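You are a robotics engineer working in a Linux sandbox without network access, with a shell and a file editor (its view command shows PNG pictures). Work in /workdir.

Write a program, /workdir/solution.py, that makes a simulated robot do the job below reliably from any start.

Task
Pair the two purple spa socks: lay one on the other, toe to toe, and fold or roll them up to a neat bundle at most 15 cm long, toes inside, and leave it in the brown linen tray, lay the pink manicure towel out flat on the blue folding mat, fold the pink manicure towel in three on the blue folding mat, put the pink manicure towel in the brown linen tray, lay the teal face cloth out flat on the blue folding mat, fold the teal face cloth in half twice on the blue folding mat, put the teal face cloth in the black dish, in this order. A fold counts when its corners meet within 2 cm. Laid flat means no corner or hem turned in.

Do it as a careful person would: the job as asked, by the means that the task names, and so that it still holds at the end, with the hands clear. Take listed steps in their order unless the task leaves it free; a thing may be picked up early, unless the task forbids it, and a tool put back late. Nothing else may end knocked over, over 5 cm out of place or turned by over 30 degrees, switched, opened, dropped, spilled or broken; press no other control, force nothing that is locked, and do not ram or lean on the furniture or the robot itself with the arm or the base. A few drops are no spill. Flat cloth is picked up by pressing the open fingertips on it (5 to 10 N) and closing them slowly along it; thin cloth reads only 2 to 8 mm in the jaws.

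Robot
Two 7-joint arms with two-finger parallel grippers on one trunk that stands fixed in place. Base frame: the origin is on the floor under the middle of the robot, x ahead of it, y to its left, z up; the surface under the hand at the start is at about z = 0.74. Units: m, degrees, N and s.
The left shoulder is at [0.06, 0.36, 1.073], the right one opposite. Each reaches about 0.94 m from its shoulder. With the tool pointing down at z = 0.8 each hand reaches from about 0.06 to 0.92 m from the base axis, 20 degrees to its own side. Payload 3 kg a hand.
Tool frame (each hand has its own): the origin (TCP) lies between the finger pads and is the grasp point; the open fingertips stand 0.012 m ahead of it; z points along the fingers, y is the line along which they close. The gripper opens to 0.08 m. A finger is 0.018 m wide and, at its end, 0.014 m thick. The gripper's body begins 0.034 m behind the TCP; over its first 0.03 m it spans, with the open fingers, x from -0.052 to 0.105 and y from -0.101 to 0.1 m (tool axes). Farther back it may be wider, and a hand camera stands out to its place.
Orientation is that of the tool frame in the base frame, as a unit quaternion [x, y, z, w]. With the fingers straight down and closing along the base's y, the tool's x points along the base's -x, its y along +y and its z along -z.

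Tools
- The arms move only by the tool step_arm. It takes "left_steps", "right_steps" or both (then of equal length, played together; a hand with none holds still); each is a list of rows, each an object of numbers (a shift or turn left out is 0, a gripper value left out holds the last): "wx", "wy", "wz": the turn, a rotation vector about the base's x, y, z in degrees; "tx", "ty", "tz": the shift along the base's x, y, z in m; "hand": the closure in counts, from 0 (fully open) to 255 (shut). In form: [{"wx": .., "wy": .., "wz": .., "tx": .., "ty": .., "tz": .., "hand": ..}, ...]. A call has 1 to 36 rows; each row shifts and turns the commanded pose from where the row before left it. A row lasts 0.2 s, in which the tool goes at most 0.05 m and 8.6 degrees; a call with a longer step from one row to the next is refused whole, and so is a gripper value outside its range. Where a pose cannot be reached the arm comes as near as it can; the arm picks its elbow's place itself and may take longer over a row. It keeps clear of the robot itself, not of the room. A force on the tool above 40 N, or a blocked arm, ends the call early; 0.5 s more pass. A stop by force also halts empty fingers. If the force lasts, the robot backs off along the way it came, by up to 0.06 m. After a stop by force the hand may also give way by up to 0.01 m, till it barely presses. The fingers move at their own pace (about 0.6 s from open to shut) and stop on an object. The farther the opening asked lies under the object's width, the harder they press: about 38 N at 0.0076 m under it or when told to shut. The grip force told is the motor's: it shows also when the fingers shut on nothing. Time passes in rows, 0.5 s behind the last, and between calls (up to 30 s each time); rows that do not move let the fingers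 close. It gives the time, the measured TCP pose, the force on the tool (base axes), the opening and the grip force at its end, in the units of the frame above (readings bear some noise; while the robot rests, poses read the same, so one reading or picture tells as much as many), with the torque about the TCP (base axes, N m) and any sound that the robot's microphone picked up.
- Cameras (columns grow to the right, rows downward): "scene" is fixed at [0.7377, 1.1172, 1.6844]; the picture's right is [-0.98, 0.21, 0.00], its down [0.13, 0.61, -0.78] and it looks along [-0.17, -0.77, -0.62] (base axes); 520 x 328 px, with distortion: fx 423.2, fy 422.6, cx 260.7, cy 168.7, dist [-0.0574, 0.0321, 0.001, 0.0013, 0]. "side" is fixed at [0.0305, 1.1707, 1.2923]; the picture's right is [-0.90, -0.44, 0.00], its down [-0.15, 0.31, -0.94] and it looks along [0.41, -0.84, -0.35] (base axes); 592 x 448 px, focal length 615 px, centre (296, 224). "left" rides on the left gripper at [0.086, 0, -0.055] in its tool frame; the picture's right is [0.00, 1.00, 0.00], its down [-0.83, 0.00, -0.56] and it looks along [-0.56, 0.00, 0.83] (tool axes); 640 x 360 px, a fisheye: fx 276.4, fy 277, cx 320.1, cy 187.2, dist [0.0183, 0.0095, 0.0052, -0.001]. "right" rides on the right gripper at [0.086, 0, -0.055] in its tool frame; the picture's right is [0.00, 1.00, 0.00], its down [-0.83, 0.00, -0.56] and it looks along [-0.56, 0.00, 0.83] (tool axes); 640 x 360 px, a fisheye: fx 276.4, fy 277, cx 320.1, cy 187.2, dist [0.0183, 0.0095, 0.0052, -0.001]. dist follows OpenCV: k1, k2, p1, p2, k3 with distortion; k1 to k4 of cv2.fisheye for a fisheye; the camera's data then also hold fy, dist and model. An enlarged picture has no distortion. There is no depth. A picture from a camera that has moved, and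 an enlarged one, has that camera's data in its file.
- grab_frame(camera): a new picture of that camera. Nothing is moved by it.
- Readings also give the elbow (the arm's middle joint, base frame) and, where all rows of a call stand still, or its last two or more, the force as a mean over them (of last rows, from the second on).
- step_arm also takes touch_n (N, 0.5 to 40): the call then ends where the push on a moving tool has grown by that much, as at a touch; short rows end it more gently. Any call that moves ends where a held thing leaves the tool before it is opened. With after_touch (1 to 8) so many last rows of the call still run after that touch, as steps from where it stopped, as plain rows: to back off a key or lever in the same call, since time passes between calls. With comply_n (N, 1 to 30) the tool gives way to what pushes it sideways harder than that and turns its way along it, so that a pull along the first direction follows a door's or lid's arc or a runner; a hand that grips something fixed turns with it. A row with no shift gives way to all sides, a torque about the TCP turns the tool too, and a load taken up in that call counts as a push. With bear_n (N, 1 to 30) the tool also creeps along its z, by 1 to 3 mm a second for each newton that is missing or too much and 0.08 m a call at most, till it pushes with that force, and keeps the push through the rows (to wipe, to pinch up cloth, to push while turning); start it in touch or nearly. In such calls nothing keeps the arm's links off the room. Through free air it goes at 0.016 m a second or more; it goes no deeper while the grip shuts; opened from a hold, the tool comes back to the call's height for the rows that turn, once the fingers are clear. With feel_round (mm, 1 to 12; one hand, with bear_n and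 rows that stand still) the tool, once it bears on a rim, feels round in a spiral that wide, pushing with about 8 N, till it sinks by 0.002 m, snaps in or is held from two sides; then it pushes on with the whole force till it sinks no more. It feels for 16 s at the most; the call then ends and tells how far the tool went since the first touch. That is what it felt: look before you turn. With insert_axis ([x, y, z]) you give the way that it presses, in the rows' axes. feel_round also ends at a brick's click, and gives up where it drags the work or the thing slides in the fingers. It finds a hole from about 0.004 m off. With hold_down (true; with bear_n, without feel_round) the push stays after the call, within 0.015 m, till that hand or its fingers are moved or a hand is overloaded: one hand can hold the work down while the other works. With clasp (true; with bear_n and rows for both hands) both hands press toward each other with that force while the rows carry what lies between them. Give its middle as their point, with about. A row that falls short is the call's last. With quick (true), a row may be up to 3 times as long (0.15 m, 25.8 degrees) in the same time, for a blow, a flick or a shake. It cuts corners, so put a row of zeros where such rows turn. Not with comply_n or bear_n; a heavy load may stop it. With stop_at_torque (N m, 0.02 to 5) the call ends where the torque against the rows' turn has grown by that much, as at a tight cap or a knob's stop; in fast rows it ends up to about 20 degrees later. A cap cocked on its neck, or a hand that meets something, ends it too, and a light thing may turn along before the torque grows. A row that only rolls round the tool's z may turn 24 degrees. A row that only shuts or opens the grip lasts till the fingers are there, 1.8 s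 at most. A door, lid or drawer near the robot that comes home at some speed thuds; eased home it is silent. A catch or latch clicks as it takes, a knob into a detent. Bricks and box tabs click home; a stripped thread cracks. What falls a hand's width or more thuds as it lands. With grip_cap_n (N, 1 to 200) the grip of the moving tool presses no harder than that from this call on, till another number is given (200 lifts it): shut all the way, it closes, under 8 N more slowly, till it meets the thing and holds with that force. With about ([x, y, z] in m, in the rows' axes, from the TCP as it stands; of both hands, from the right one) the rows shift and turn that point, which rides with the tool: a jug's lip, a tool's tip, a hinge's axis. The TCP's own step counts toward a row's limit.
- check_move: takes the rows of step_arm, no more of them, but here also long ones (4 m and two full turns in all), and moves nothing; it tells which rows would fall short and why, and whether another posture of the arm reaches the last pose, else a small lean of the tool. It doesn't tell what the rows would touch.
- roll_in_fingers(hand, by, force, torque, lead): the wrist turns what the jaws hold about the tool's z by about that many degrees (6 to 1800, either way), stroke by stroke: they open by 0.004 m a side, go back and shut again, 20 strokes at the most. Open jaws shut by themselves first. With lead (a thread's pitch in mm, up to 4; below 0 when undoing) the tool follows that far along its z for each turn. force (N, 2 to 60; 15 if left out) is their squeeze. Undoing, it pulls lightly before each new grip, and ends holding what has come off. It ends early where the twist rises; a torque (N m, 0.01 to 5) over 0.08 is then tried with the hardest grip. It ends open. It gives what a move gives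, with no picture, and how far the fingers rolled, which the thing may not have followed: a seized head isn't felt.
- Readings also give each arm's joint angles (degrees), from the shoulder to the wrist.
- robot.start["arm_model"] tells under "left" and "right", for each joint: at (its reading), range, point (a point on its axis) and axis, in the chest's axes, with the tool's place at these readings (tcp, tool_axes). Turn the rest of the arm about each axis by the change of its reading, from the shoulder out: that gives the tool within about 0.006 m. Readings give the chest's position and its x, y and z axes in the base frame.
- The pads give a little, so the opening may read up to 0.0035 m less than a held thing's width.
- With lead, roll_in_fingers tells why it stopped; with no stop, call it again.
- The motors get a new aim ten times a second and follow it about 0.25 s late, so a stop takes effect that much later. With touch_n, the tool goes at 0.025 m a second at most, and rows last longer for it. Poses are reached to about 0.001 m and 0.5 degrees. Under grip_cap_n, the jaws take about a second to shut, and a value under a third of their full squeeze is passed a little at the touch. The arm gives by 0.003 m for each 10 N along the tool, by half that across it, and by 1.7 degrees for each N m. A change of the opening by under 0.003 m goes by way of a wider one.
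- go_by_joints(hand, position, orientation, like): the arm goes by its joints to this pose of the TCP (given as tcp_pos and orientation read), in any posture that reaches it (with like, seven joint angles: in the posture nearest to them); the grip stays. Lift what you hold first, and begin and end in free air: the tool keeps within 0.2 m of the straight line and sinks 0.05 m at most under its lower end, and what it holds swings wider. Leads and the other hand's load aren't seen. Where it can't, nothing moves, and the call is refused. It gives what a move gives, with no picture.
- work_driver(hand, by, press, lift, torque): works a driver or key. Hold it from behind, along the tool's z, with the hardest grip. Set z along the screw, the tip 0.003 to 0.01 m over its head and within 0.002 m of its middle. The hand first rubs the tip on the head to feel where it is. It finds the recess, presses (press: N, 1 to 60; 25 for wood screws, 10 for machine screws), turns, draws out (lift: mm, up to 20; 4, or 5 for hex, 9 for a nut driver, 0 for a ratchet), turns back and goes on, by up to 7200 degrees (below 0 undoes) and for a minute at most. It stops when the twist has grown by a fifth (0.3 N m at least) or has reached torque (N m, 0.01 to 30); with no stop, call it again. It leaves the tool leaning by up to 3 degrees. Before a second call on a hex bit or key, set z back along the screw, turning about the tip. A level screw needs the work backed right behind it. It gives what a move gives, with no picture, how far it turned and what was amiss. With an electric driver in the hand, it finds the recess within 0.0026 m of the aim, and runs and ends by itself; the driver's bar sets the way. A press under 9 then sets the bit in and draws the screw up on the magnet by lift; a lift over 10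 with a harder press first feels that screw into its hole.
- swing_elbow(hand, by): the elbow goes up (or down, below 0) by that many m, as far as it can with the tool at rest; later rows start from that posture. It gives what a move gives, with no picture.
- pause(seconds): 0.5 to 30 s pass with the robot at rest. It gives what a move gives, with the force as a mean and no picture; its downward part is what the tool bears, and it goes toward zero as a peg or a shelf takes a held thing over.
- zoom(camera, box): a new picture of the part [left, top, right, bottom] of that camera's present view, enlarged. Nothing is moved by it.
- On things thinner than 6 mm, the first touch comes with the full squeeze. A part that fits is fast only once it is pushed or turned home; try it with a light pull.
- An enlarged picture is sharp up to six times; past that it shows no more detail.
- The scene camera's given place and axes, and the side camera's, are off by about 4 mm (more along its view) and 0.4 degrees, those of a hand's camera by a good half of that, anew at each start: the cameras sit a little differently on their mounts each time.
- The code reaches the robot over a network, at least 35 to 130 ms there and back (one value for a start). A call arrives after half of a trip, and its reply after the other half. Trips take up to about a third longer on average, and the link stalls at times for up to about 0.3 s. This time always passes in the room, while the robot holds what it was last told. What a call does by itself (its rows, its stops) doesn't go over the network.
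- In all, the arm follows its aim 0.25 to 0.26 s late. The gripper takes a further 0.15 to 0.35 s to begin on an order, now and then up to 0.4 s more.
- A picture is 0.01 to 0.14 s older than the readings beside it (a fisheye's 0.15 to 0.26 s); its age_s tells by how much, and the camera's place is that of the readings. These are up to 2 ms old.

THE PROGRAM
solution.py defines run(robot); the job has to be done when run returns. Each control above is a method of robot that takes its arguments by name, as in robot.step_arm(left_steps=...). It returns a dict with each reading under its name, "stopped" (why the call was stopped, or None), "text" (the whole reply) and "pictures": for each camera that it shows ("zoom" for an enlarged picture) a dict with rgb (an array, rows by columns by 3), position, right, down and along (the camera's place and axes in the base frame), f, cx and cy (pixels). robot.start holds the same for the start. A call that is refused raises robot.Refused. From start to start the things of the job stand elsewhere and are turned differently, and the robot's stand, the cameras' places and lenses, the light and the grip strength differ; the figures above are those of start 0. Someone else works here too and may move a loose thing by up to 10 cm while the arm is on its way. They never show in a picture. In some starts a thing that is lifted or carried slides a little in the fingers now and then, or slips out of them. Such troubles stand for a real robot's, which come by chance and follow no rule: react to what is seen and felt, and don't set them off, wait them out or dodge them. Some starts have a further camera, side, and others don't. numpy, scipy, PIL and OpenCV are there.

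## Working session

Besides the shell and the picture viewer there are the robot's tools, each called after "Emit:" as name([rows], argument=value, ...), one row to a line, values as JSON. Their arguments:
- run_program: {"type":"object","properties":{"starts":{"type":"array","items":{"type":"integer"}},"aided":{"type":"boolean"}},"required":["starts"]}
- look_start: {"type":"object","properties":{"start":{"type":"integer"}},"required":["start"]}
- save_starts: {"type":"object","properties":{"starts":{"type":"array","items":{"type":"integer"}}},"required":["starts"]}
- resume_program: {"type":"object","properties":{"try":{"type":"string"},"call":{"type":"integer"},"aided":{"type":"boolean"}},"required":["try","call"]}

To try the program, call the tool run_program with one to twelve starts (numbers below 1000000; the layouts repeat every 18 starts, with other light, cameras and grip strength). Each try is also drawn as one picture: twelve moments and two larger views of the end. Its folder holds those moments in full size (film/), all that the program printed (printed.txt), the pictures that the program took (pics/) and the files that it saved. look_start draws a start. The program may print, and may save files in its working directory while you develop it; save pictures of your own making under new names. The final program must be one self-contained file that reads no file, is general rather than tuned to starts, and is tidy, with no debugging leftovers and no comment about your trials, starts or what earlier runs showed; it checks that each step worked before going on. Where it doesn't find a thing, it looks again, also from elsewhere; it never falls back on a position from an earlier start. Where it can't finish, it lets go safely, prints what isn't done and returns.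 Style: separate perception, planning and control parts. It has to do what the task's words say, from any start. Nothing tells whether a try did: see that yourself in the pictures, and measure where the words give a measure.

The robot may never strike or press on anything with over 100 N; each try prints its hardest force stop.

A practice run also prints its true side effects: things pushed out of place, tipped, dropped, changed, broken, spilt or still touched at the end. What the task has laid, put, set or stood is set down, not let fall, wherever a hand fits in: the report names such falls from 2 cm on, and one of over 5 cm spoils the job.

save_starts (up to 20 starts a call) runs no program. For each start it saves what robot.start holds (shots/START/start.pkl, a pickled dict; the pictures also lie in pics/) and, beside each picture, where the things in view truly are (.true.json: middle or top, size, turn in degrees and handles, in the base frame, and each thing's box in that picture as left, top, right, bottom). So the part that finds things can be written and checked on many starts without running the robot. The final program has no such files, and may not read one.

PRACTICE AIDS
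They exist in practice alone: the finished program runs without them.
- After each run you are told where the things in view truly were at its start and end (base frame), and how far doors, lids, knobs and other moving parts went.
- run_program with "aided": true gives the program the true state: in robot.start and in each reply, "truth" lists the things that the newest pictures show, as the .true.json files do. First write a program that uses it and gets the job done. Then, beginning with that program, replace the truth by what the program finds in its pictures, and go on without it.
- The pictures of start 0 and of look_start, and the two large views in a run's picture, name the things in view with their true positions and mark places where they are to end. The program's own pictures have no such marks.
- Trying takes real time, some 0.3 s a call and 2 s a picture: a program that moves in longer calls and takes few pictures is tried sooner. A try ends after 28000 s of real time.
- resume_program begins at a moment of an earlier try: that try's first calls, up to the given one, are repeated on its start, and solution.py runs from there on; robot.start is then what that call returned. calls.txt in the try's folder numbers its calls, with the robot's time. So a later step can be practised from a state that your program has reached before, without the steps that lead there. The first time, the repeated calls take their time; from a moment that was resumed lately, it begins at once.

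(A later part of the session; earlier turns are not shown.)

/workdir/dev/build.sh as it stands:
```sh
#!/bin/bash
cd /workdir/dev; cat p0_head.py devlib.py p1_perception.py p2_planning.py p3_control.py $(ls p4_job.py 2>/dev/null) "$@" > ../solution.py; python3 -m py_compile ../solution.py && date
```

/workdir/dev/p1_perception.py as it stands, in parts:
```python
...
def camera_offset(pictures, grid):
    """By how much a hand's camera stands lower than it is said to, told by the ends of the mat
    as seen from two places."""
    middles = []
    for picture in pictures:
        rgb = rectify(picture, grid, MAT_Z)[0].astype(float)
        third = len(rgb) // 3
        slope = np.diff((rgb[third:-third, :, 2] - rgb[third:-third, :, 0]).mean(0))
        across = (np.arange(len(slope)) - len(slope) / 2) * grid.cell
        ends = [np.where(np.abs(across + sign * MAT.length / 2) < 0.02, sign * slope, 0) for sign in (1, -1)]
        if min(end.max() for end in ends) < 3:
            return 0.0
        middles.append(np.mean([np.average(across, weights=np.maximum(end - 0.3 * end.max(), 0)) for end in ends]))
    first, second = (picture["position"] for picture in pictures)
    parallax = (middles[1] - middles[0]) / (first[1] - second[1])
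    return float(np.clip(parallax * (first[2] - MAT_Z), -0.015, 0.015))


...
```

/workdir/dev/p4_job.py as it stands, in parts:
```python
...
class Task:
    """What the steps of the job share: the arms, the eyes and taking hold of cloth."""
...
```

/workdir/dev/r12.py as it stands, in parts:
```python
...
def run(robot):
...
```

```bash
cd /workdir/dev && cat p3_control.py
```

```text
# ======================================================================== control

MOST_ROWS = 36


class Unfinished(Exception):
    """A step of the job that could not be done."""


def closure(opening):
    return int(round(255 * np.clip(1 - opening / FULL_OPENING, 0, 1)))


def shift_row(shift):
    return dict(zip(("tx", "ty", "tz"), map(float, shift)))


def rows_along(poses, most_turn=8.55):
    """The shifts and turns that lead from each pose to the next."""
    rows = []
    for before, after in zip(poses, poses[1:]):
        turn = (after.rotation * before.rotation.inv()).as_rotvec(degrees=True)
        turn *= min(1.0, most_turn / (np.linalg.norm(turn) + 1e-9))
        rows.append(dict(shift_row(after.position - before.position), **dict(zip(("wx", "wy", "wz"), map(float, turn)))))
    return rows


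class Arms:
    """Moves the two hands through poses and works their grippers."""

    def __init__(self, robot):
        self.robot = robot
        self.state = dict(robot.start)
        self.home_joints = {hand: list(robot.start[hand + "_joint angles"]) for hand in HANDS}
        _D["arms"] = self  # DEV

    def position(self, hand):
        return np.array(self.state[hand + "_tcp_pos"], float)

    def rotation(self, hand):
        return Rotation.from_quat(self.state[hand + "_orientation"])

    def opening(self, hand):
        return self.state[hand + "_opening"]

    def push(self, hand):
        return self.state[hand + "_wrist_force"][2]

    def holds(self, hand):
        return 0.0009 < self.opening(hand) < 0.045 and self.state[hand + "_grip_force"] > 2

    def span(self):
        return dist(self.position("left"), self.position("right"))

    def pose(self, hand):
        """The pose that the arm is told to hold: where it is, less what it gives under a push."""
        give = 0.0003 * self.push(hand) if self.push(hand) > 2.5 else 0.0
        return Pose.of(self.position(hand) - [0, 0, give], self.rotation(hand), hand)

    def elbow_lean(self, hand):
        """How far the elbow is to the side of the upright plane through shoulder and wrist."""
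        wrist = self.position(hand) - self.rotation(hand).apply([0, 0, 0.207]) - SHOULDER[hand]
        return abs(cross(unit(wrist[:2]), (self.state[hand + "_elbow"] - SHOULDER[hand])[:2]))

    def _step(self, rows, **options):
        reply = self.robot.step_arm(**{hand + "_steps": r for hand, r in rows.items()}, **options)
        self.state.update(reply)
        if reply["stopped"] and "as was asked" not in reply["stopped"]: note("stopped:", reply["stopped"][:130])  # DEV
        trace(self)  # DEV
        return not reply["stopped"]

    def _from_here(self, paths):
        return {hand: [self.pose(hand)] + (path if isinstance(path, list) else [path]) for hand, path in paths.items()}

    def can_follow(self, paths):
        """Whether the arms would get through these poses."""
        paths = self._from_here(paths)
        rows = {hand + "_steps": rows_along([paths[hand][0]] + track, 180)
                for hand, track in interpolate(paths, 0.12, 30).items()}
        try:
            reply = self.robot.check_move(**rows)
        except self.robot.Refused:
            note("check refused")  # DEV
            return False
        if "every row" not in reply["text"]: note("check", reply["text"][:150], len(next(iter(rows.values()))))  # DEV
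        return not any("would fall short" in key for key in reply)

    def move(self, paths, speed=0.24, opening=None, settle=0, **options):
        """Take each hand through its poses, in step with the other; True if all arrive."""
        paths = self._from_here(paths)
        rows = {hand: rows_along([paths[hand][0]] + track) + [{}] * settle
                for hand, track in interpolate(paths, speed * ROW_TIME).items()}
        for hand, width in (opening or {}).items():
            rows[hand][0]["hand"] = closure(width)
        for first in range(0, len(next(iter(rows.values()))), MOST_ROWS):
            if not self._step({hand: r[first:first + MOST_ROWS] for hand, r in rows.items()}, **options):
                return False

        def arrived():
            return all(dist(self.position(hand), path[-1].position) < 0.01 for hand, path in paths.items())

        if not arrived():
            self._step({hand: [{}] * 2 for hand in paths})
            note("lag", {h: (self.position(h) - p[-1].position).round(3) for h, p in paths.items()}, {h: (p[-1].as_vector().round(2), round(stretch(h, p[-1]), 3)) for h, p in paths.items()})  # DEV
        return arrived()

    def route(self, poses):
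        """Paths over the things on the table to these poses; a hand with none goes to rest."""
        crowded = dist(self.position("left")[:2], self.position("right")[:2]) < 0.38
        paths = {}
        for hand in HANDS:
            here, there = self.pose(hand), poses.get(hand) or rest_pose(hand)
            first, last = (pose.at_height(max(pose.position[2], TRAVEL_Z)) for pose in (here, there))
            stops = [first] + [first.shifted([0.03, 0.12 * SIDE[hand], 0.03])] * crowded
            stops += [stops[-1].towards(last, 0.5), last]
            paths[hand] = [within_reach(hand, pose) for pose in stops] + [there]
        return paths

    def travel(self, poses, opening=None, settle=0):
        """Go to these poses with empty hands; if the arms get stuck, try again from rest."""
        if self.move(self.route(poses), opening=opening, settle=settle):
            return True
        self.withdraw()
        return self.move(self.route(poses), opening=opening, settle=settle)

    def withdraw(self):
        """Bring the hands to rest one at a time, by the joints where the straight way is barred."""
        for hand in HANDS + HANDS:
            rest = rest_pose(hand)
            if dist(self.position(hand), rest.position) < 0.01:
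                continue
            path = {hand: self.route({})[hand]}
            if self.can_follow(path) and self.move(path):
                continue
            self.lift([hand], max(TRAVEL_Z - self.position(hand)[2], 0.01))
            self._go_home(hand)

    def _go_home(self, hand):
        rest = rest_pose(hand)
        try:
            self.state.update(self.robot.go_by_joints(hand=hand, position=rest.position.tolist(), like=self.home_joints[hand],
                                                      orientation=rest.rotation.as_quat().tolist()))
            note("by joints", hand, self.state[hand + "_joint angles"])  # DEV
        except self.robot.Refused:
            note("joints refused", hand)  # DEV
            pass

    def raise_elbows(self):
        """Bring an elbow that has drifted to the side upright again."""
        for hand in HANDS:
            if self.elbow_lean(hand) > 0.09:
                note("elbow", hand, round(self.elbow_lean(hand), 3), self.state[hand + "_joint angles"])  # DEV
                try:
                    self.state.update(self.robot.swing_elbow(hand=hand, by=0.25))
                except self.robot.Refused:
                    note("swing refused")  # DEV
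                    pass
                note("  now", round(self.elbow_lean(hand), 3), self.state[hand + "_joint angles"])  # DEV

    def lift(self, hands, by=0.06):
        return self.move(hover({hand: self.pose(hand) for hand in hands}, by))

    def work_jaws(self, openings, shifts, rows, **options):
        """Open or close the jaws evenly while the hands shift."""
        steps = {hand: [dict(shift_row(np.asarray(shifts[hand]) / rows), hand=closure(width))
                        for width in np.linspace(self.opening(hand), opening, rows + 1)[1:]]
                 for hand, opening in openings.items()}
        return self._step(steps, **options)

    def press(self, hands, force):
        """Creep down till the fingertips bear on what lies under them."""
        for rows in (6, 5, 5, 5):
            self._step({hand: [{}] * rows for hand in hands}, bear_n=force)
            if all(self.push(hand) > 0.6 * force for hand in hands):
                return True
        return False

    def pinch(self, grips, force):
        """Press the open fingertips on the cloth and sweep the outer ones up to the inner ones."""
        self.press(grips, force)
        rows = int(max(grip.opening for grip in grips.values()) / 0.008)
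        for _ in range(3):
            shifts = {hand: at(-grip.outward * max(grip.one_sided * (self.opening(hand) - 0.004), 0.002) / 2, 0) for hand, grip in grips.items()}
            if self.work_jaws(dict.fromkeys(grips, 0.0), shifts, rows, bear_n=force):
                break
            rows = 2
        if any(self.state[hand + "_grip_force"] < 15 for hand in grips):
            self._step({hand: [{}] * 2 for hand in grips})
        note("pinch", {h: (round(float(self.position(h)[2]), 4), self.opening(h), self.state[h + "_grip_force"], self.push(h)) for h in grips})  # DEV
        return all(self.holds(hand) for hand in grips)

    def pull_taut(self, widest):
        """Draw the two hands apart till the cloth between them is taut."""
        apart = unit(self.position("left") - self.position("right"))
        count = int(np.clip((widest - self.span()) / 0.006, 1, MOST_ROWS - 1))
        self._step({hand: [shift_row(apart * step * SIDE[hand]) for step in [0.003] * count + [-0.004]] for hand in HANDS},
                   touch_n=3.0, after_touch=1)

    def carry(self, paths, speed, settle=0):
        """Move with cloth in the hands; if that fails, set it down and return False."""
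        if self.move(paths, speed, settle=settle) and all(self.holds(hand) for hand in paths):
            return True
        self.set_down(list(paths))
        return False

    def set_down(self, hands):
        """Lower what the hands hold till it lies on something, and let go."""
        if any(self.holds(hand) for hand in hands):
            for height, options in ((0.83, {}), (0.775, {"touch_n": 4.0})):
                self.move({hand: within_reach(hand, self.pose(hand).at_height(min(height, self.position(hand)[2] - 0.001)))
                           for hand in hands}, 0.15, **options)
        self.let_go(hands)

    def let_go(self, hands, opening=0.045):
        self.work_jaws(dict.fromkeys(hands, opening), dict.fromkeys(hands, [0, 0, 0.004]), 3)
        self.lift(hands)

    def smooth_off(self, hands, way, opening):
        """Let go with the fingertips on the cloth, so that the outer one smooths the pinched end out."""
        self._step({hand: [{}] * 3 for hand in hands}, bear_n=3.0)
        self.work_jaws(dict.fromkeys(hands, opening), dict.fromkeys(hands, at(way * (opening / 2 - 0.003), 0)), 4)
        self.lift(hands)

    def slip_off(self, hands, way, by=0.045, opening=0.06):
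        """Let go just above the table while moving on, so that the hem runs out of the fingers."""
        self.work_jaws(dict.fromkeys(hands, opening), dict.fromkeys(hands, at(way * by, 0)), 5)
        self.move({hand: self.pose(hand).shifted(at(way * 0.004, 0.002)) for hand in hands}, settle=1)
        self.lift(hands, 0.05)

    def sweep_off(self, hands, way):
        """Let go of a folded flap and brush its edge over, that way."""
        self.work_jaws(dict.fromkeys(hands, 0.05), dict.fromkeys(hands, at(way * 0.015, 0.003)), 3)
        self.move({hand: [within_reach(hand, self.pose(hand).shifted(at(way * ahead, up)), 6.0)
                          for ahead, up in ((0.008, 0.012), (0.045, 0.018), (0.05, 0.07))] for hand in hands}, 0.1)


class Eyes:
    """Takes the hands' cameras to the things and remembers where they were seen."""

    SEARCH = [np.array(place) for place in ((0.45, -0.2), (0.75, -0.2), (0.5, 0.35), (0.75, 0.2), (0.45, -0.5),
                                            (0.75, -0.5), (0.35, 0.1), (0.75, 0.5))]

    def __init__(self, robot, arms):
        self.robot, self.arms = robot, arms
        self.lenses = {}
        self.offsets = dict.fromkeys(HANDS, 0.0)
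        self.windows = {}       # for each thing the middle and the half size of the place to look at
        self.mat = None

    def _picture(self, hand, box=None):
        if box is None:
            picture = self.lenses[hand] = self.robot.grab_frame(camera=hand)["pictures"][hand]
        else:
            reply = self.robot.zoom(camera=hand, box=box)
            picture = reply["pictures"]["zoom"]
            _D["truth"] = reply.get("truth")  # DEV
        return dict(picture, position=picture["position"] - picture["along"] * self.offsets[hand] / picture["along"][2])

    def _close_picture(self, hand, points):
        """An enlarged picture from a hand's camera that takes in these points."""
        position, rotation = self.arms.position(hand), self.arms.rotation(hand)
        axes = rotation.apply(CAMERA_AXES_IN_TOOL)
        lens = dict(self.lenses.get(hand) or self._picture(hand), position=position + rotation.apply(CAMERA_IN_TOOL),
                    right=axes[0], down=axes[1], along=axes[2])
        u, v = project(lens, points)
        rows, cols = lens["rgb"].shape[:2]
        return self._picture(hand, [int(np.clip(u.min(), 0, cols - 40)), int(np.clip(v.min(), 0, rows - 40)),
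                                    int(np.clip(u.max(), 40, cols)), int(np.clip(v.max(), 40, rows))])

    def _go_and_look(self, hand, pose):
        self.arms.travel({hand: pose}, opening={hand: FULL_OPENING}, settle=3)

    def _look_at(self, middle, half, z, stereo=True):
        """Look down on a part of the table, from two places if heights are wanted."""
        hand = nearer_hand(middle + Y * 0.22)
        grid = Grid(middle, half, 0.001)
        border = grid.points(z)[::20, ::20].reshape(-1, 3)
        poses = view_poses(hand, middle, float(np.clip(max(half[0] / 0.46, half[1] / 0.7), 0.28, 0.5)))
        pictures = []
        for pose in poses if stereo else poses[1:]:
            self._go_and_look(hand, pose)
            pictures.insert(0, self._close_picture(hand, border))
        self.arms.raise_elbows()
        return hand, grid, pictures

    def expect(self, thing, points, margin=0.05):
        """Note that a thing should now lie around these points."""
        low, high = np.min(points, 0), np.max(points, 0)
        self.windows[thing] = (low + high) / 2, np.minimum((high - low) / 2 + margin, [0.23, 0.34])

    def locate(self, thing):
        """Find a thing in a wide picture from above: where it was last seen, or else all over the table."""
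        places = [self.windows[thing][0]] * (thing in self.windows) + self.SEARCH
        recentred = 0
        while places:
            place = places.pop(0)
            hand = nearer_hand(place)
            self._go_and_look(hand, view_poses(hand, place, 0.48)[1])
            picture, shapes = self._picture(hand), []
            dump("wide", picture)  # DEV
            for other in THINGS:
                if other is not thing and other in self.windows:
                    continue
                found = find_thing(picture, other, self.mat)[:2 if other is SOCKS else 1]
                if found and other is MAT:
                    self.mat = found[0]
                if found and self.mat is not None:
                    self.expect(other, np.vstack([shape.box for shape in found]), 0.06)
                    shapes = found if other is thing else shapes
            if shapes and thing.rigid and dist(shapes[0].centre, place) > 0.2 and recentred < 2:
                places.insert(0, shapes[0].centre)
                recentred += 1
            elif shapes:
                return shapes[0]
        raise Unfinished("the " + thing.name + " could not be found")

    def find_mat(self):
        """Find the mat, and use it to tell how high the camera that looks at it really is."""
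        self.locate(MAT)
        hand, grid, pictures = self._look_at(self.mat.centre, np.array([0.2, 0.29]), MAT_Z)
        self.offsets[hand] += camera_offset(pictures, grid)
        note("offset", hand, self.offsets[hand], self.mat.centre, self.mat.length, self.mat.width)  # DEV
        return self.mat

    def watch(self, thing, stereo=True):
        """The cloths of a thing seen from close by, the largest first."""
        cloths = []
        for attempt in range(4):
            if thing not in self.windows or (attempt and not cloths):
                self.locate(thing)
            _, grid, pictures = self._look_at(*self.windows[thing], thing.z, stereo)
            dump(thing.colour, (pictures, *self.windows[thing], thing.z))  # DEV
            cloths = see_cloths(pictures, grid, thing.z, thing.colour)
            whole = all(cloth.whole for cloth in cloths)
            if cloths:
                self.expect(thing, np.vstack([cloth.shape.outline for cloth in cloths]), 0.045 if whole else 0.09)
                if whole or attempt == 3:
                    report(thing, cloths)  # DEV
                    return cloths
            note("cut off")  # DEV
        raise Unfinished("the " + thing.name + " could not be seen")

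    def shift_of(self, hand, thing, points):
        """How far a thing has been moved, as a hand just above it sees it."""
        picture = self._picture(hand)
        shift = displacement(picture, thing, points, self.mat)
        if thing.rigid or shift.any(): dump("near" + thing.colour, (picture, points))  # DEV
        return shift
```

```bash
cd /workdir/dev && cat p4_job.py
```

```text
# ======================================================================== the job

LONGEST_BUNDLE = 0.148


class Task:
    """What the steps of the job share: the arms, the eyes and taking hold of cloth."""

    def __init__(self, arms, eyes, thing):
        self.arms, self.eyes, self.thing = arms, eyes, thing
        self.chance = np.random.default_rng(0)
        self.cloths = []
        self.found_moved = False

    def watch(self, stereo=True):
        self.cloths = self.eyes.watch(self.thing, stereo)
        return self.cloths[0]

    def take(self, grips, poses, force=7.0, thinnest=0.0):
        """Pinch at these grips, unless the cloth was moved meanwhile; True if every hand has a hold."""
        hands = list(poses)
        if not self.arms.travel(hover(poses), opening={hand: grips[hand].opening for hand in hands}, settle=1):
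            return False
        points = np.vstack([cloth.surface for cloth in self.cloths])
        shift = self.eyes.shift_of(hands[0], self.thing, points)
        self.found_moved = shift.any() and not self.found_moved
        if self.found_moved:
            self.eyes.expect(self.thing, points[:, :2] + shift, 0.07)
            return False
        if (self.arms.move(poses) and self.arms.pinch(grips, force)
                and all(self.arms.opening(hand) > thinnest for hand in hands)):
            return True
        self.arms.let_go(hands, max(grip.opening for grip in grips.values()))
        return False

    def take_one(self, hand, grip, turn=0.0, **options):
        return self.take({hand: grip}, {hand: grip.pose_for(hand, turn)}, **options)

    def choose_pair(self, first, second, onward=lambda hand, grip, pose: []):
        """The grips and poses with which both arms get to two grips and on from there, or None."""
        for grips, poses in pair_options(first, second):
            route = self.arms.route(hover(poses))
            if self.arms.can_follow({hand: route[hand] + [poses[hand]] + onward(hand, grips[hand], poses[hand])
                                     for hand in HANDS}):
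                return grips, poses
        note("no option", first.point, second.point)  # DEV
        return None

    def container_shift(self, hand, container, shape):
        """How far the container under a hand has been moved since it was seen."""
        return self.eyes.shift_of(hand, container, np.c_[shape.points, np.full(len(shape.points), container.z)])


class SockTask(Task):
    """Pairs the socks where they lie, folds them up and puts the bundle in the tray."""

    HAND = "left"

    def steps(self):
        for _ in range(3):
            yield "pair the two purple spa socks"
            pair = self.pair_up()
            yield "fold the socks up to a bundle"
            if self.fold_toes_in(pair) and self.fold_up(pair):
                yield "put the bundle in the brown linen tray"
                if self.stow(-pair.leg):
                    return
            self.eyes.locate(SOCKS)
        raise Unfinished("the socks did not stay in a bundle")

    def pair_up(self):
        """Move one sock onto the other, first its cuff and then its toe; returns the lower sock."""
        base = None
        for _ in range(12):
            tag("pairing")  # DEV
            self.watch()
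            shapes = [cloth.shape for cloth in self.cloths]
            socks = [sock for sock in map(fit_sock, shapes) if sock]
            note("socks", [(round(c.shape.area, 4), round(c.level(50), 4)) for c in self.cloths], len(socks))  # DEV
            if len(socks) == 2 and socks[0].lies_like(socks[1]):
                top, base = sorted(socks, key=lambda sock: sock.heel @ socks[0].heel_side)
                self.move_end(top.cuff, top.leg, top.toe, base.cuff + base.leg * 0.008, base.leg, base, 0.045)
                continue
            if base is None or not covers(shapes, base):
                base = socks[0] if socks else None
            loose = part_beside(shapes, base) if base else None
            note("loose", loose and loose.area)  # DEV
            if base and len(shapes) == 1 and (loose is None or loose.area < 0.12 * base.shape.area):
                return base
            if loose is not None and len(shapes) == 1:
                toe, foot = loose_end(loose, base.cuff)
                if abs(dist(toe, base.cuff) - dist(base.toe, base.cuff)) < 0.06 and dist(toe, base.toe) > 0.05:
                    self.move_end(toe, foot if foot @ base.foot > 0.5 else base.foot, base.cuff, base.toe, base.foot, base, 0.052)
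                    continue
            self.lay_out(loose or shapes[-1], base)
            self.eyes.locate(SOCKS)
        raise Unfinished("the socks could not be laid on one another")

    def move_end(self, tip, outward, anchor, goal, goal_outward, base, opening):
        """Lay one end of the upper sock on that of the lower one."""
        grip, turn = Grip.at_edge(tip, outward, TABLE_Z + LAYER, opening), turn_between(outward, goal_outward)
        if self.take_one(self.HAND, grip, turn):
            start = self.arms.pose(self.HAND)
            end = Pose(at(goal - goal_outward * dist(tip, grip.point), TABLE_Z + FINGERTIP + 0.011), start.yaw + turn)
            if self.arms.carry({self.HAND: sock_swing(self.HAND, start, end, anchor, base.heel_side)}, 0.16):
                self.arms.smooth_off([self.HAND], goal_outward, opening + 0.005)

    def lay_out(self, shape, base):
        """Pick a sock up by an end and lay it stretched out beside the other one."""
        sock, mat = fit_sock(shape), self.eyes.mat
        tip, outward = (sock.toe, sock.foot) if sock else loose_end(shape, base.heel if base else shape.middle)
        hand = "left" if tip[1] > mat.centre[1] - mat.length / 2 else "right"
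        end, way, foot = sock_lane(hand, mat, base, [cloth.shape for cloth in self.cloths if cloth.shape is not shape])
        if sock and base and sock.bend != base.bend:
            foot = -foot
        cloth = min(self.cloths, key=lambda c: np.linalg.norm(c.shape.outline - tip, axis=1).min())
        grip = Grip.at_edge(tip, outward, max(cloth.height_near(tip - outward * 0.03), TABLE_Z + LAYER), 0.055)
        turn = turn_between(outward, foot)
        note("lay out", tip, outward, end, way, turn)  # DEV
        if self.take_one(hand, grip, turn):
            start = self.arms.pose(hand)
            path = [Pose(stop, start.yaw + turn) for stop in trail(end, way, 0.30, TABLE_Z)]
            path = [within_reach(hand, pose) for pose in [start.at_height(1.05)] + path]
            if self.arms.carry({hand: path[:2]}, 0.2, settle=3) and self.arms.carry({hand: path[2:]}, 0.15):
                self.arms.slip_off([hand], way)
            self.eyes.expect(SOCKS, [end, end - way * 0.35], 0.2)

    def fold_over(self, grip, target, way, top, thinnest):
        """Pinch one end of the pair and fold it over to a target, where that end points that way."""
        turn = turn_between(grip.outward, -way)
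        if self.take_one(self.HAND, grip, turn, thinnest=thinnest):
            start = self.arms.pose(self.HAND)
            end = Pose(at(target, top + FINGERTIP + 0.004), start.yaw + turn)
            if self.arms.carry({self.HAND: fold_arc(self.HAND, start, end)}, 0.14):
                self.arms.sweep_off([self.HAND], way)

    def span_along(self, pair):
        """From where to where the socks reach along the leg, counted from the heel."""
        run = (np.vstack([cloth.surface for cloth in self.cloths])[:, :2] - pair.heel) @ pair.leg
        return np.percentile(run, [0.1, 99.9])

    def fold_toes_in(self, pair):
        """Fold both feet over the heels onto the legs."""
        for _ in range(3):
            grip = Grip.at_edge(pair.toe, pair.foot, TABLE_Z + 2 * LAYER, 0.062)
            self.fold_over(grip, pair.heel + pair.leg * (dist(grip.point, pair.heel) - 0.03), pair.leg, TABLE_Z + 0.01, 0.0)
            tag("half")  # DEV
            shape = self.watch().shape
            note("half", shape.length, shape.width, self.span_along(pair))  # DEV
            if len(self.cloths) == 1 and shape.length < 0.26 and shape.width < 0.14:
                return True
            pair = fit_sock(shape)
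            if pair is None or len(self.cloths) > 1:
                break
        return False

    def fold_up(self, pair):
        """Fold the heels over onto the cuffs, which covers the toes."""
        for thinnest in (0.0062, 0.0062, 0.0, 0.0):
            low, high = self.span_along(pair)
            middle = self.cloths[0].shape.middle
            heel = middle - pair.leg * ((middle - pair.heel) @ pair.leg)
            grip = Grip.at_edge(heel + pair.leg * low, -pair.leg, TABLE_Z + 0.015, 0.065)
            target = heel + pair.leg * (high - V.get("cuffs", 0.035))
            self.fold_over(grip, target, pair.leg, max(self.cloths[0].height_near(target), TABLE_Z + 0.012) + 0.012, thinnest)
            tag("bundle")  # DEV
            self.watch()
            if self.is_bundle():
                return True
            if self.cloths[0].shape.length < 0.19:
                break
        return False

    def is_bundle(self):
        cloth = self.cloths[0]
        note("bundle", len(self.cloths), cloth.shape.length, cloth.shape.width, cloth.shape.diameter, cloth.level(50), cloth.level(95))  # DEV
        return len(self.cloths) == 1 and cloth.shape.length <= LONGEST_BUNDLE

    def stow(self, spine):
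        """Carry the bundle, whose last fold faces the way spine, into the tray."""
        for _ in range(6):
            tray = self.eyes.locate(TRAY)
            note("clearance", tray.clearance(self.cloths[0].surface[:, :2]))  # DEV
            if tray.clearance(self.cloths[0].surface[:, :2]) > 0:
                return True
            spine = turned(spine, self.carry_bundle(tray, spine))
            tag("moved")  # DEV
            self.watch()
            if not self.is_bundle():
                break
        return False

    def carry_bundle(self, tray, spine):
        """Bring the bundle to the tray, or to the mat if no hand reaches both; returns by how much it was turned."""
        arms, cloth = self.arms, self.cloths[0]
        grip = bundle_grip(cloth, spine)
        hand, goal, to_tray = bundle_route(grip, tray, self.eyes.mat)
        turn = wrap(heading(tray.axis) - heading(spine), 0, 90)
        if not self.take_one(hand, grip, thinnest=0.0075):
            return 0.0
        start = arms.pose(hand).at_height(TRAVEL_Z + 0.02)
        place = goal + turned(start.xy - cloth.shape.centre, turn) * V.get("lead", 0.6)
        above = Pose(at(place, start.position[2]), start.yaw + turn)
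        self.eyes.expect(SOCKS, [place, start.xy], 0.13)
        if arms.carry({hand: [within_reach(hand, start.towards(above, share)) for share in (0, 0.5, 1)]}, 0.16, settle=1):
            spy("scene", arms.position(hand) - [0, 0, 0.04], 0.13, "carried")  # DEV
            if to_tray:
                place = place + self.container_shift(hand, TRAY, tray)
            self.eyes.expect(SOCKS, [place], 0.13)
            if arms.carry({hand: within_reach(hand, above.moved_to(place, FLOOR_Z + FINGERTIP + 0.014), 8.0)}, 0.08):
                note("down", arms.push(hand), goal)  # DEV
                arms.let_go([hand], 0.07)
        return turn


class LinenTask(Task):
    """Lays a cloth out flat on the mat, folds it and puts it in a container."""

    def __init__(self, arms, eyes, thing, folds, container):
        super().__init__(arms, eyes, thing)
        self.folds, self.container = folds, container

    def steps(self):
        for _ in range(3):
            yield "lay the %s out flat" % self.thing.name
            outline = self.lay_flat()
            yield "fold the " + self.thing.name
            for fold in self.folds:
                outline = outline and self.fold(outline, fold)
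            if outline:
                yield "put the %s in the %s" % (self.thing.name, self.container.name)
                if self.stow(outline):
                    return
        raise Unfinished("the %s did not stay folded" % self.thing.name)

    def lay_flat(self):
        """Work on the cloth till it lies flat and square on the mat; returns its outline."""
        linen, mat = self.thing, self.eyes.mat
        place, laid_way, shares = place_on_mat(mat, linen), None, []
        for _ in range(18):
            cloth = self.watch()
            outline = fit_outline(cloth.shape)
            shares.append(cloth.shape.area / (linen.length * linen.width))
            square = cloth.shape.side_towards(mat.axis)[0] @ mat.axis > 0.95 and (
                linen.length == linen.width or abs(cloth.shape.axis @ mat.axis) > 0.9)
            if is_flat(cloth, outline, linen) and square:
                note("off place", outline.middle - place, mat.clearance(outline.corners))  # DEV
                if mat.clearance(outline.corners) > 0.002:
                    return outline
                way = mat.side_towards(place - outline.middle - 0.6 * mat.axis * ((place - outline.middle) @ mat.axis))[0]
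                if self.stroke(outline, way, (place - outline.middle) @ way):
                    continue
            elif shares[-1] > 0.86 and outline.stray < 0.03 and laid_way is not None:
                way, laid_way = -laid_way, None
                if self.stroke(outline, way, 0.035):
                    continue
            stuck = len(shares) > 3 and shares[-1] < 0.8 and max(shares[-3:]) < shares[-4] + 0.03
            laid_way = self.open_up(cloth, place, stuck and len(shares) % 2 == 0)
        raise Unfinished("the %s would not lie flat" % linen.name)

    def open_up(self, cloth, place, afresh):
        """Spread the cloth by a hem if one shows, or else unfurl it; returns the way it was spread."""
        corners = find_corners(cloth)
        hems = [hem for hem in rate_hems(cloth.shape, corners, self.thing)
                if hem[0] > 0.04 and max(hem[1].point[0], hem[2].point[0]) < 0.76]
        folded = cloth.shape.area < 0.55 * self.thing.length * self.thing.width and fit_outline(cloth.shape).stray < 0.012
        for _, a, b in sorted(hems, key=lambda hem: -hem[0] * self.chance.uniform(0.8, 1.2))[:0 if afresh or folded else 3]:
            across = perp(unit(b.point - a.point))
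            outward = -across * np.sign(across @ (cloth.shape.middle - a.point))
            choice = self.choose_pair(*(corner_grip(cloth, corner, outward, 0.055) for corner in (a, b)))
            if choice:
                tag("spread")  # DEV
                return self.spread(*choice, place) if self.take(*choice) else None
        tag("unfurled")  # DEV
        if folded or not corners or (afresh and self.chance.random() < 0.5):
            top = cloth.height_near(cloth.shape.middle, 0.02)
            outward = direction(self.chance.uniform(0, 360))
            tag("plucked")  # DEV
            self.unfurl(Grip(cloth.true_place(cloth.shape.middle, top) - outward * 0.02, outward, top, 0.045), place, V.get("pluck", 2.5))
        else:
            corner = max(corners, key=lambda c: c.likeness + 0.2 * (c.angle < 110) + 0.2 * self.chance.random()
                         - 4 * max(0, c.point[0] - 0.74))
            grip = corner_grip(cloth, corner, -corner.inward, 0.06)
            self.unfurl(replace(grip, point=grip.point + corner.inward * self.chance.uniform(0.012, 0.025)), place, 7.0)
        return None

    def unfurl(self, grip, place, force):
        """Lift the cloth by one point so that it falls open, and trail it across the mat."""
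        hand = "left" if grip.point[1] > -0.1 or (grip.point[0] < 0.6 and grip.point[1] > -0.2) else "right"
        way, hang = -SIDE[hand] * Y, self.thing.diagonal - 0.06
        turn = turn_between(grip.outward, way) + self.chance.uniform(-30, 30)
        if self.take_one(hand, grip, turn, force=force):
            start = self.arms.pose(hand)
            stops = trail(place + way * min(hang / 2 - 0.02, 0.16), way, hang, MAT_Z)
            path = [within_reach(hand, pose) for pose in [start.at_height(1.02)] + [Pose(stop, start.yaw + turn) for stop in stops]]
            self.eyes.expect(self.thing, self.eyes.mat.box, 0.03)
            if self.arms.carry({hand: path[:2]}, 0.24, settle=1) and self.arms.carry({hand: path[2:]}, 0.2):
                self.arms.slip_off([hand], way)

    def spread(self, grips, poses, place):
        """Lift the hem that both hands hold, stretch it and lay the cloth down behind it."""
        arms, yaw = self.arms, poses["left"].yaw
        side = np.sign(perp(direction(yaw)) @ grips["left"].outward)
        middle = at(0.15 * (poses["left"].xy + poses["right"].xy) + 0.7 * (place + X * 0.04), 0.94)
        yaw += np.clip(-90 - yaw, -30, 30)
        self.eyes.expect(self.thing, self.eyes.mat.box, 0.03)
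        if not arms.carry(by_hand([hover({hand: arms.pose(hand) for hand in HANDS}), hand_pair(middle, arms.span() - 0.004, yaw)]), 0.24):
            return None
        arms.pull_taut(self.thing.length - 0.005)
        options = list(laying_options(self.thing, place, middle, yaw, arms.span(), side, grips["left"].opening))
        way, swing, laying = next((option for option in options if arms.can_follow(by_hand(option[1] + option[2]))), options[-1])
        note("laying", round(arms.span(), 3), round(yaw), way.round())  # DEV
        if not (arms.carry(by_hand(swing), 0.24, settle=1) and arms.carry(by_hand(laying), 0.16)):
            return None
        arms.slip_off(HANDS, way)
        return way

    def stroke(self, outline, way, by):
        """Press on the hem that faces that way and draw it outward, which smooths the cloth and moves it."""
        a, b, c, d = outline.facing(way)
        outward, inset = unit(a + b - c - d), unit(b - a) * 0.03
        pull = at(outward * by, 0)
        choice = self.choose_pair(*(Grip(point - outward * 0.05, outward, MAT_Z + LAYER, 0.02) for point in (a + inset, b - inset)),
                                  onward=lambda hand, grip, pose: [pose.shifted(pull)])
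        if not choice or not self.arms.travel(hover(choice[1]), opening=dict.fromkeys(HANDS, 0.02)):
            return False
        tag("stroked")  # DEV
        if self.arms.move(choice[1]) and self.arms.press(HANDS, 3.0):
            self.arms.move({hand: self.arms.pose(hand).shifted(pull) for hand in HANDS}, 0.04, bear_n=3.0)
        self.arms.lift(HANDS)
        self.eyes.expect(self.thing, outline.corners + pull[:2])
        return True

    def fold(self, outline, fold):
        """Make one fold; returns the new outline, or None if the fold went wrong."""
        for _ in range(4):
            wanted = fold.sides_after(outline)
            self.turn_flap(outline, fold)
            tag("fold")  # DEV
            before, outline = outline, fit_outline(self.watch().shape)
            sides = Outline(outline.facing(fold.way), 0).sides
            note("fold", (sides - wanted).round(4), "stray %.4f" % outline.stray, "top %.4f %.4f" % (self.cloths[0].level(50), self.cloths[0].level(97)))  # DEV
            if outline.stray < 0.02 and np.abs(sides - wanted).max() < V.get("tol", 0.03):
                return outline
            if outline.stray > before.stray + 0.012 or abs(outline.sides.sum() - before.sides.sum()) > 0.04:
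                break
        return None

    def turn_flap(self, outline, fold):
        cloth, moves = self.cloths[0], dict(fold.moves(outline))

        def arc(hand, grip, start):
            top = max(cloth.height_near(moves[grip]) - 0.002, grip.height) + fold.layers * LAYER
            lean = outward_lean(start.yaw, dist(*moves.values())) if fold.hands == 2 else 0.0
            return fold_arc(hand, start, Pose(at(moves[grip], top + FINGERTIP + 0.006), start.yaw + fold.skew, lean))

        if fold.hands == 2:
            choice = self.choose_pair(*moves, onward=arc)
        else:
            hand, (grip,) = nearer_hand(outline.middle), moves
            choice = {hand: grip}, {hand: grip.pose_for(hand)}
        if choice and self.take(*choice, thinnest=0.0032 * fold.layers):
            grips = choice[0]
            if self.arms.carry({hand: arc(hand, grip, self.arms.pose(hand)) for hand, grip in grips.items()}, 0.12):
                self.arms.sweep_off(list(grips), -next(iter(grips.values())).outward)

    def stow(self, outline):
        """Bring the folded cloth into its container; True if it lies there still folded."""
        folded = np.sort(outline.sides)
        for _ in range(5):
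            container = self.eyes.locate(self.container)
            note("clearance", container.clearance(outline.corners))  # DEV
            if container.clearance(outline.corners) > 0:
                return True
            (self.tow_in if self.container is TRAY else self.lift_in)(outline, container)
            tag("stowed")  # DEV
            outline = fit_outline(self.watch().shape)
            note("stowed", (np.sort(outline.sides) - folded).round(4), "stray %.4f" % outline.stray)  # DEV
            spy("scene", at(outline.middle, 0.76), 0.17, "stowed_s")  # DEV
            if outline.stray > 0.025 or np.abs(np.sort(outline.sides) - folded).max() > V.get("tol", 0.03):
                break
        return False

    def tow_in(self, outline, tray):
        """Tow the towel by one end over the rim into the half of the tray that is still free."""
        hand, shape = "right", self.cloths[0].shape
        way, goal = towel_place(tray)
        inside = tray.clearance(outline.middle) > 0
        lead = shape.axis * np.sign(shape.axis @ (goal - outline.middle if inside else X + way))
        way = way * np.sign(way @ lead) if inside else way
        a, b, c, d = outline.facing(lead)
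        grip = Grip.at_edge((a + b) / 2, unit(a + b - c - d), MAT_Z + 0.022, 0.06)
        turn = turn_between(grip.outward, way)
        if not self.take_one(hand, grip, turn, thinnest=0.007):
            return
        start, height = self.arms.pose(hand), MAT_Z + FINGERTIP + 0.075
        end = goal + way * (shape.length / 2 - dist(grip.point, (a + b) / 2) + V.get("tow", 0.0))
        rim = goal - way * 0.16 + X * 0.02
        first = start.moved_to(start.xy - grip.outward * 0.025, height)
        if not inside:
            if not self.arms.carry({hand: [first] + towing_path(first, grip.outward, [rim], height)}, 0.1, settle=1):
                return
            shift = self.container_shift(hand, TRAY, tray)
            spy("scene", self.arms.position(hand) - [0, -0.08, 0.04], 0.2, "carried")  # DEV
            end, goal, first = end + shift, goal + shift, self.arms.pose(hand)
        last = Pose(at(end, FLOOR_Z + FINGERTIP + 0.034), start.yaw + turn)
        self.eyes.expect(self.thing, [goal], 0.17)
        if self.arms.carry({hand: [first, last.moved_to(end - way * 0.05, height), last]}, 0.1):
            self.arms.slip_off([hand], way, 0.012, 0.05)

    def lift_in(self, outline, dish):
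        self.carry_quarter(outline, dish.centre, dish, V["carry"])
```

```bash
cd /workdir/dev && cat r12.py
```

```text
def carry_quarter(self,outline,goal,dish,style):
    arms=self.arms; hand='right'; mid=outline.middle
    a,b,c,d=outline.facing(X)   # a: far,-y ; b: far,+y ; c: near,+y ; d: near,-y
    ax=heading(dish.axis) if dish is not None else heading(b-a)
    top=MAT_Z+0.022
    if style.startswith('mid'):
        out={'midx':unit(c+d-a-b),'midy':unit(a+d-b-c),'midd':unit(d-b)}[style]; ctr=mid+(unit(d-b)*0.015 if style=='midd' else 0)
        g=Grip(ctr-out*0.04,out,top,0.08,0,False)
    elif style=='corner': g=Grip.at_edge(d-unit(d-b)*0.012,unit(d-b),top,0.06,8)
    elif style=='spine': g=Grip.at_edge((a+b)/2,unit(a+b-c-d),top,0.06,3)
    elif style=='side': g=Grip.at_edge((a+d)/2,unit(a+d-b-c),top,0.06,8)
    turn=wrap(ax-heading(b-a),0,90)
    if style in('spine','side') and dish is not None: turn=wrap(ax-heading(g.outward),turn_between(g.outward,goal-mid),90)
    note('CARRY',style,round(turn))
    if not self.take_one(hand,g,turn,thinnest=0.0): return False
    S=arms.pose(hand); way=turned(g.outward,turn); floor=FLOOR_Z+FINGERTIP
    self.eyes.expect(self.thing,[goal],0.15)
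    if style.startswith('mid'):
        end=goal+turned(S.xy-mid,turn); z=0.85
        E=Pose(at(end,z),S.yaw+turn)
        if not arms.carry({hand:[S.at_height(z),within_reach(hand,E)]},0.12,settle=1): return False
        spy('scene',arms.position(hand)-[0,0,0.04],0.13,'carried')
        if dish is not None: self.container_shift(hand,DISH,dish)
        arms.carry({hand:within_reach(hand,E.at_height(S.position[2]+0.008),6)},0.06)
        arms._step({hand:[{}]*3},bear_n=2.5)
        arms.work_jaws({hand:0.08},{hand:[0,0,0.002]},6); arms.lift([hand]); return True
    end=goal+turned(g.point-mid,turn)
    if style=='corner':
        hang=0.125; z=0.77+hang+0.04
        T=[within_reach(hand,Pose(p,S.yaw+turn)) for p in trail(end,way,hang,FLOOR_Z+0.008,0.0)]
        if not arms.carry({hand:[S.moved_to(S.xy-g.outward*hang*0.7,z),within_reach(hand,T[0].at_height(z))]},0.12,settle=1): return False
        spy('scene',arms.position(hand)-[0,0,0.06],0.13,'carried')
        if dish is not None: self.container_shift(hand,DISH,dish)
        T[-1]=T[-1].raised(-0.012)
        arms.carry({hand:T},0.08); arms.slip_off([hand],way,0.015,0.05); return True
    z=MAT_Z+FINGERTIP+0.06; F=S.moved_to(S.xy-g.outward*0.015,z)
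    path=[F]+[Pose(at(F.xy+(end-way*0.05-F.xy)*k,z),S.yaw+turn*min(1,1.5*k)) for k in (0.33,0.66,1)]
    if not arms.carry({hand:[within_reach(hand,p,6) for p in path]},0.1,settle=1): return False
    spy('scene',arms.position(hand)-[0,0,0.03],0.13,'carried')
    if dish is not None: self.container_shift(hand,DISH,dish)
    arms.carry({hand:within_reach(hand,Pose(at(end,floor+0.026),S.yaw+turn),6)},0.08); arms.slip_off([hand],way,0.012,0.05); return True
LinenTask.carry_quarter=carry_quarter
STYLES=['midx','midy','midd','corner','spine','side']
def face_trial(arms,eyes,k):
    t=LinenTask(arms,eyes,FACE_CLOTH,None,DISH); V['tol']=0.04
    for cycle in range(2):
        skew=(-4.0,0.0,-2.5)[(k+cycle)%3]; V['pluck']=(2.0,3.5)[k%2]
        o=t.lay_flat(); note('FLAT',skew)
        for f in (Fold(Y,1.0,0.0,1,2,skew),Fold(X,1.0,0.0,2,1)): o=o and t.fold(o,f)
        if not o: continue
        note('RESULT folded skew',skew,spread_of(_D['T'][0]))
        for j in range(3):
            style=STYLES[(k+cycle*3+j*2+(j==2))%6]; dish=eyes.locate(DISH) if j==2 else None
            way={'spine':X,'side':-Y}.get(style,Y if o.middle[1]<eyes.mat.centre[1] else -Y)
            goal=dish.centre if j==2 else o.middle+way*0.09
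            before=spread_of(_D['T'][0]); ok=t.carry_quarter(o,goal,dish,style); tag(style)
            o=fit_outline(t.watch().shape); note('RESULT carry',style,'dish' if j==2 else 'mat',ok,before,spread_of(_D['T'][0]),o.sides.round(3),(o.middle-goal).round(3),dish and round(dish.clearance(o.corners),3))
            if spread_of(_D['T'][0])>0.07: break
        if arms.state['clock']>420: break
def run(robot):
    arms=Arms(robot); eyes=Eyes(robot,arms); s=startno(); FACE=[1,3,5,7,9,13,15,17]
    try:
        eyes.find_mat()
        if s in FACE: face_trial(arms,eyes,FACE.index(s))
        else:
            V.update({0:dict(bundle='spine'),2:dict(bundle='across',direct=0),4:dict(bundle='spine',bite=0.015),12:dict(bundle='across')}[s])
            for t in (SockTask(arms,eyes,SOCKS),LinenTask(arms,eyes,TOWEL,TOWEL_FOLDS,TRAY)):
                try:
                    for n,step in enumerate(t.steps()):
                        note('STEP',step)
                        if n>=3 and arms.state['clock']>400: break
                except Unfinished as e: note('UNFINISHED',e)
    except Exception: note(traceback.format_exc())
    arms.withdraw()
```

```bash
cd /workdir/dev && python3 - <<'E'
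s=open('r12.py').read()
s=s.replace("def run(robot):\n","_w=Task.watch\ndef _watch(self,stereo=True):\n    if self.arms.state['clock']>540: raise RuntimeError('time cap')\n    return _w(self,stereo)\nTask.watch=_watch\ndef run(robot):\n")
open('r12.py','w').write(s)
s=open('p1_perception.py').read()
s=s.replace("""    first, second = (picture["position"] for picture in pictures)
    parallax""","""    first, second = (picture["position"] for picture in pictures)
    if abs(first[1] - second[1]) < 0.05:
        return 0.0
    parallax""")
open('p1_perception.py','w').write(s)
E
./build.sh r12.py
```

```text
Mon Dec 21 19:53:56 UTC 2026
```

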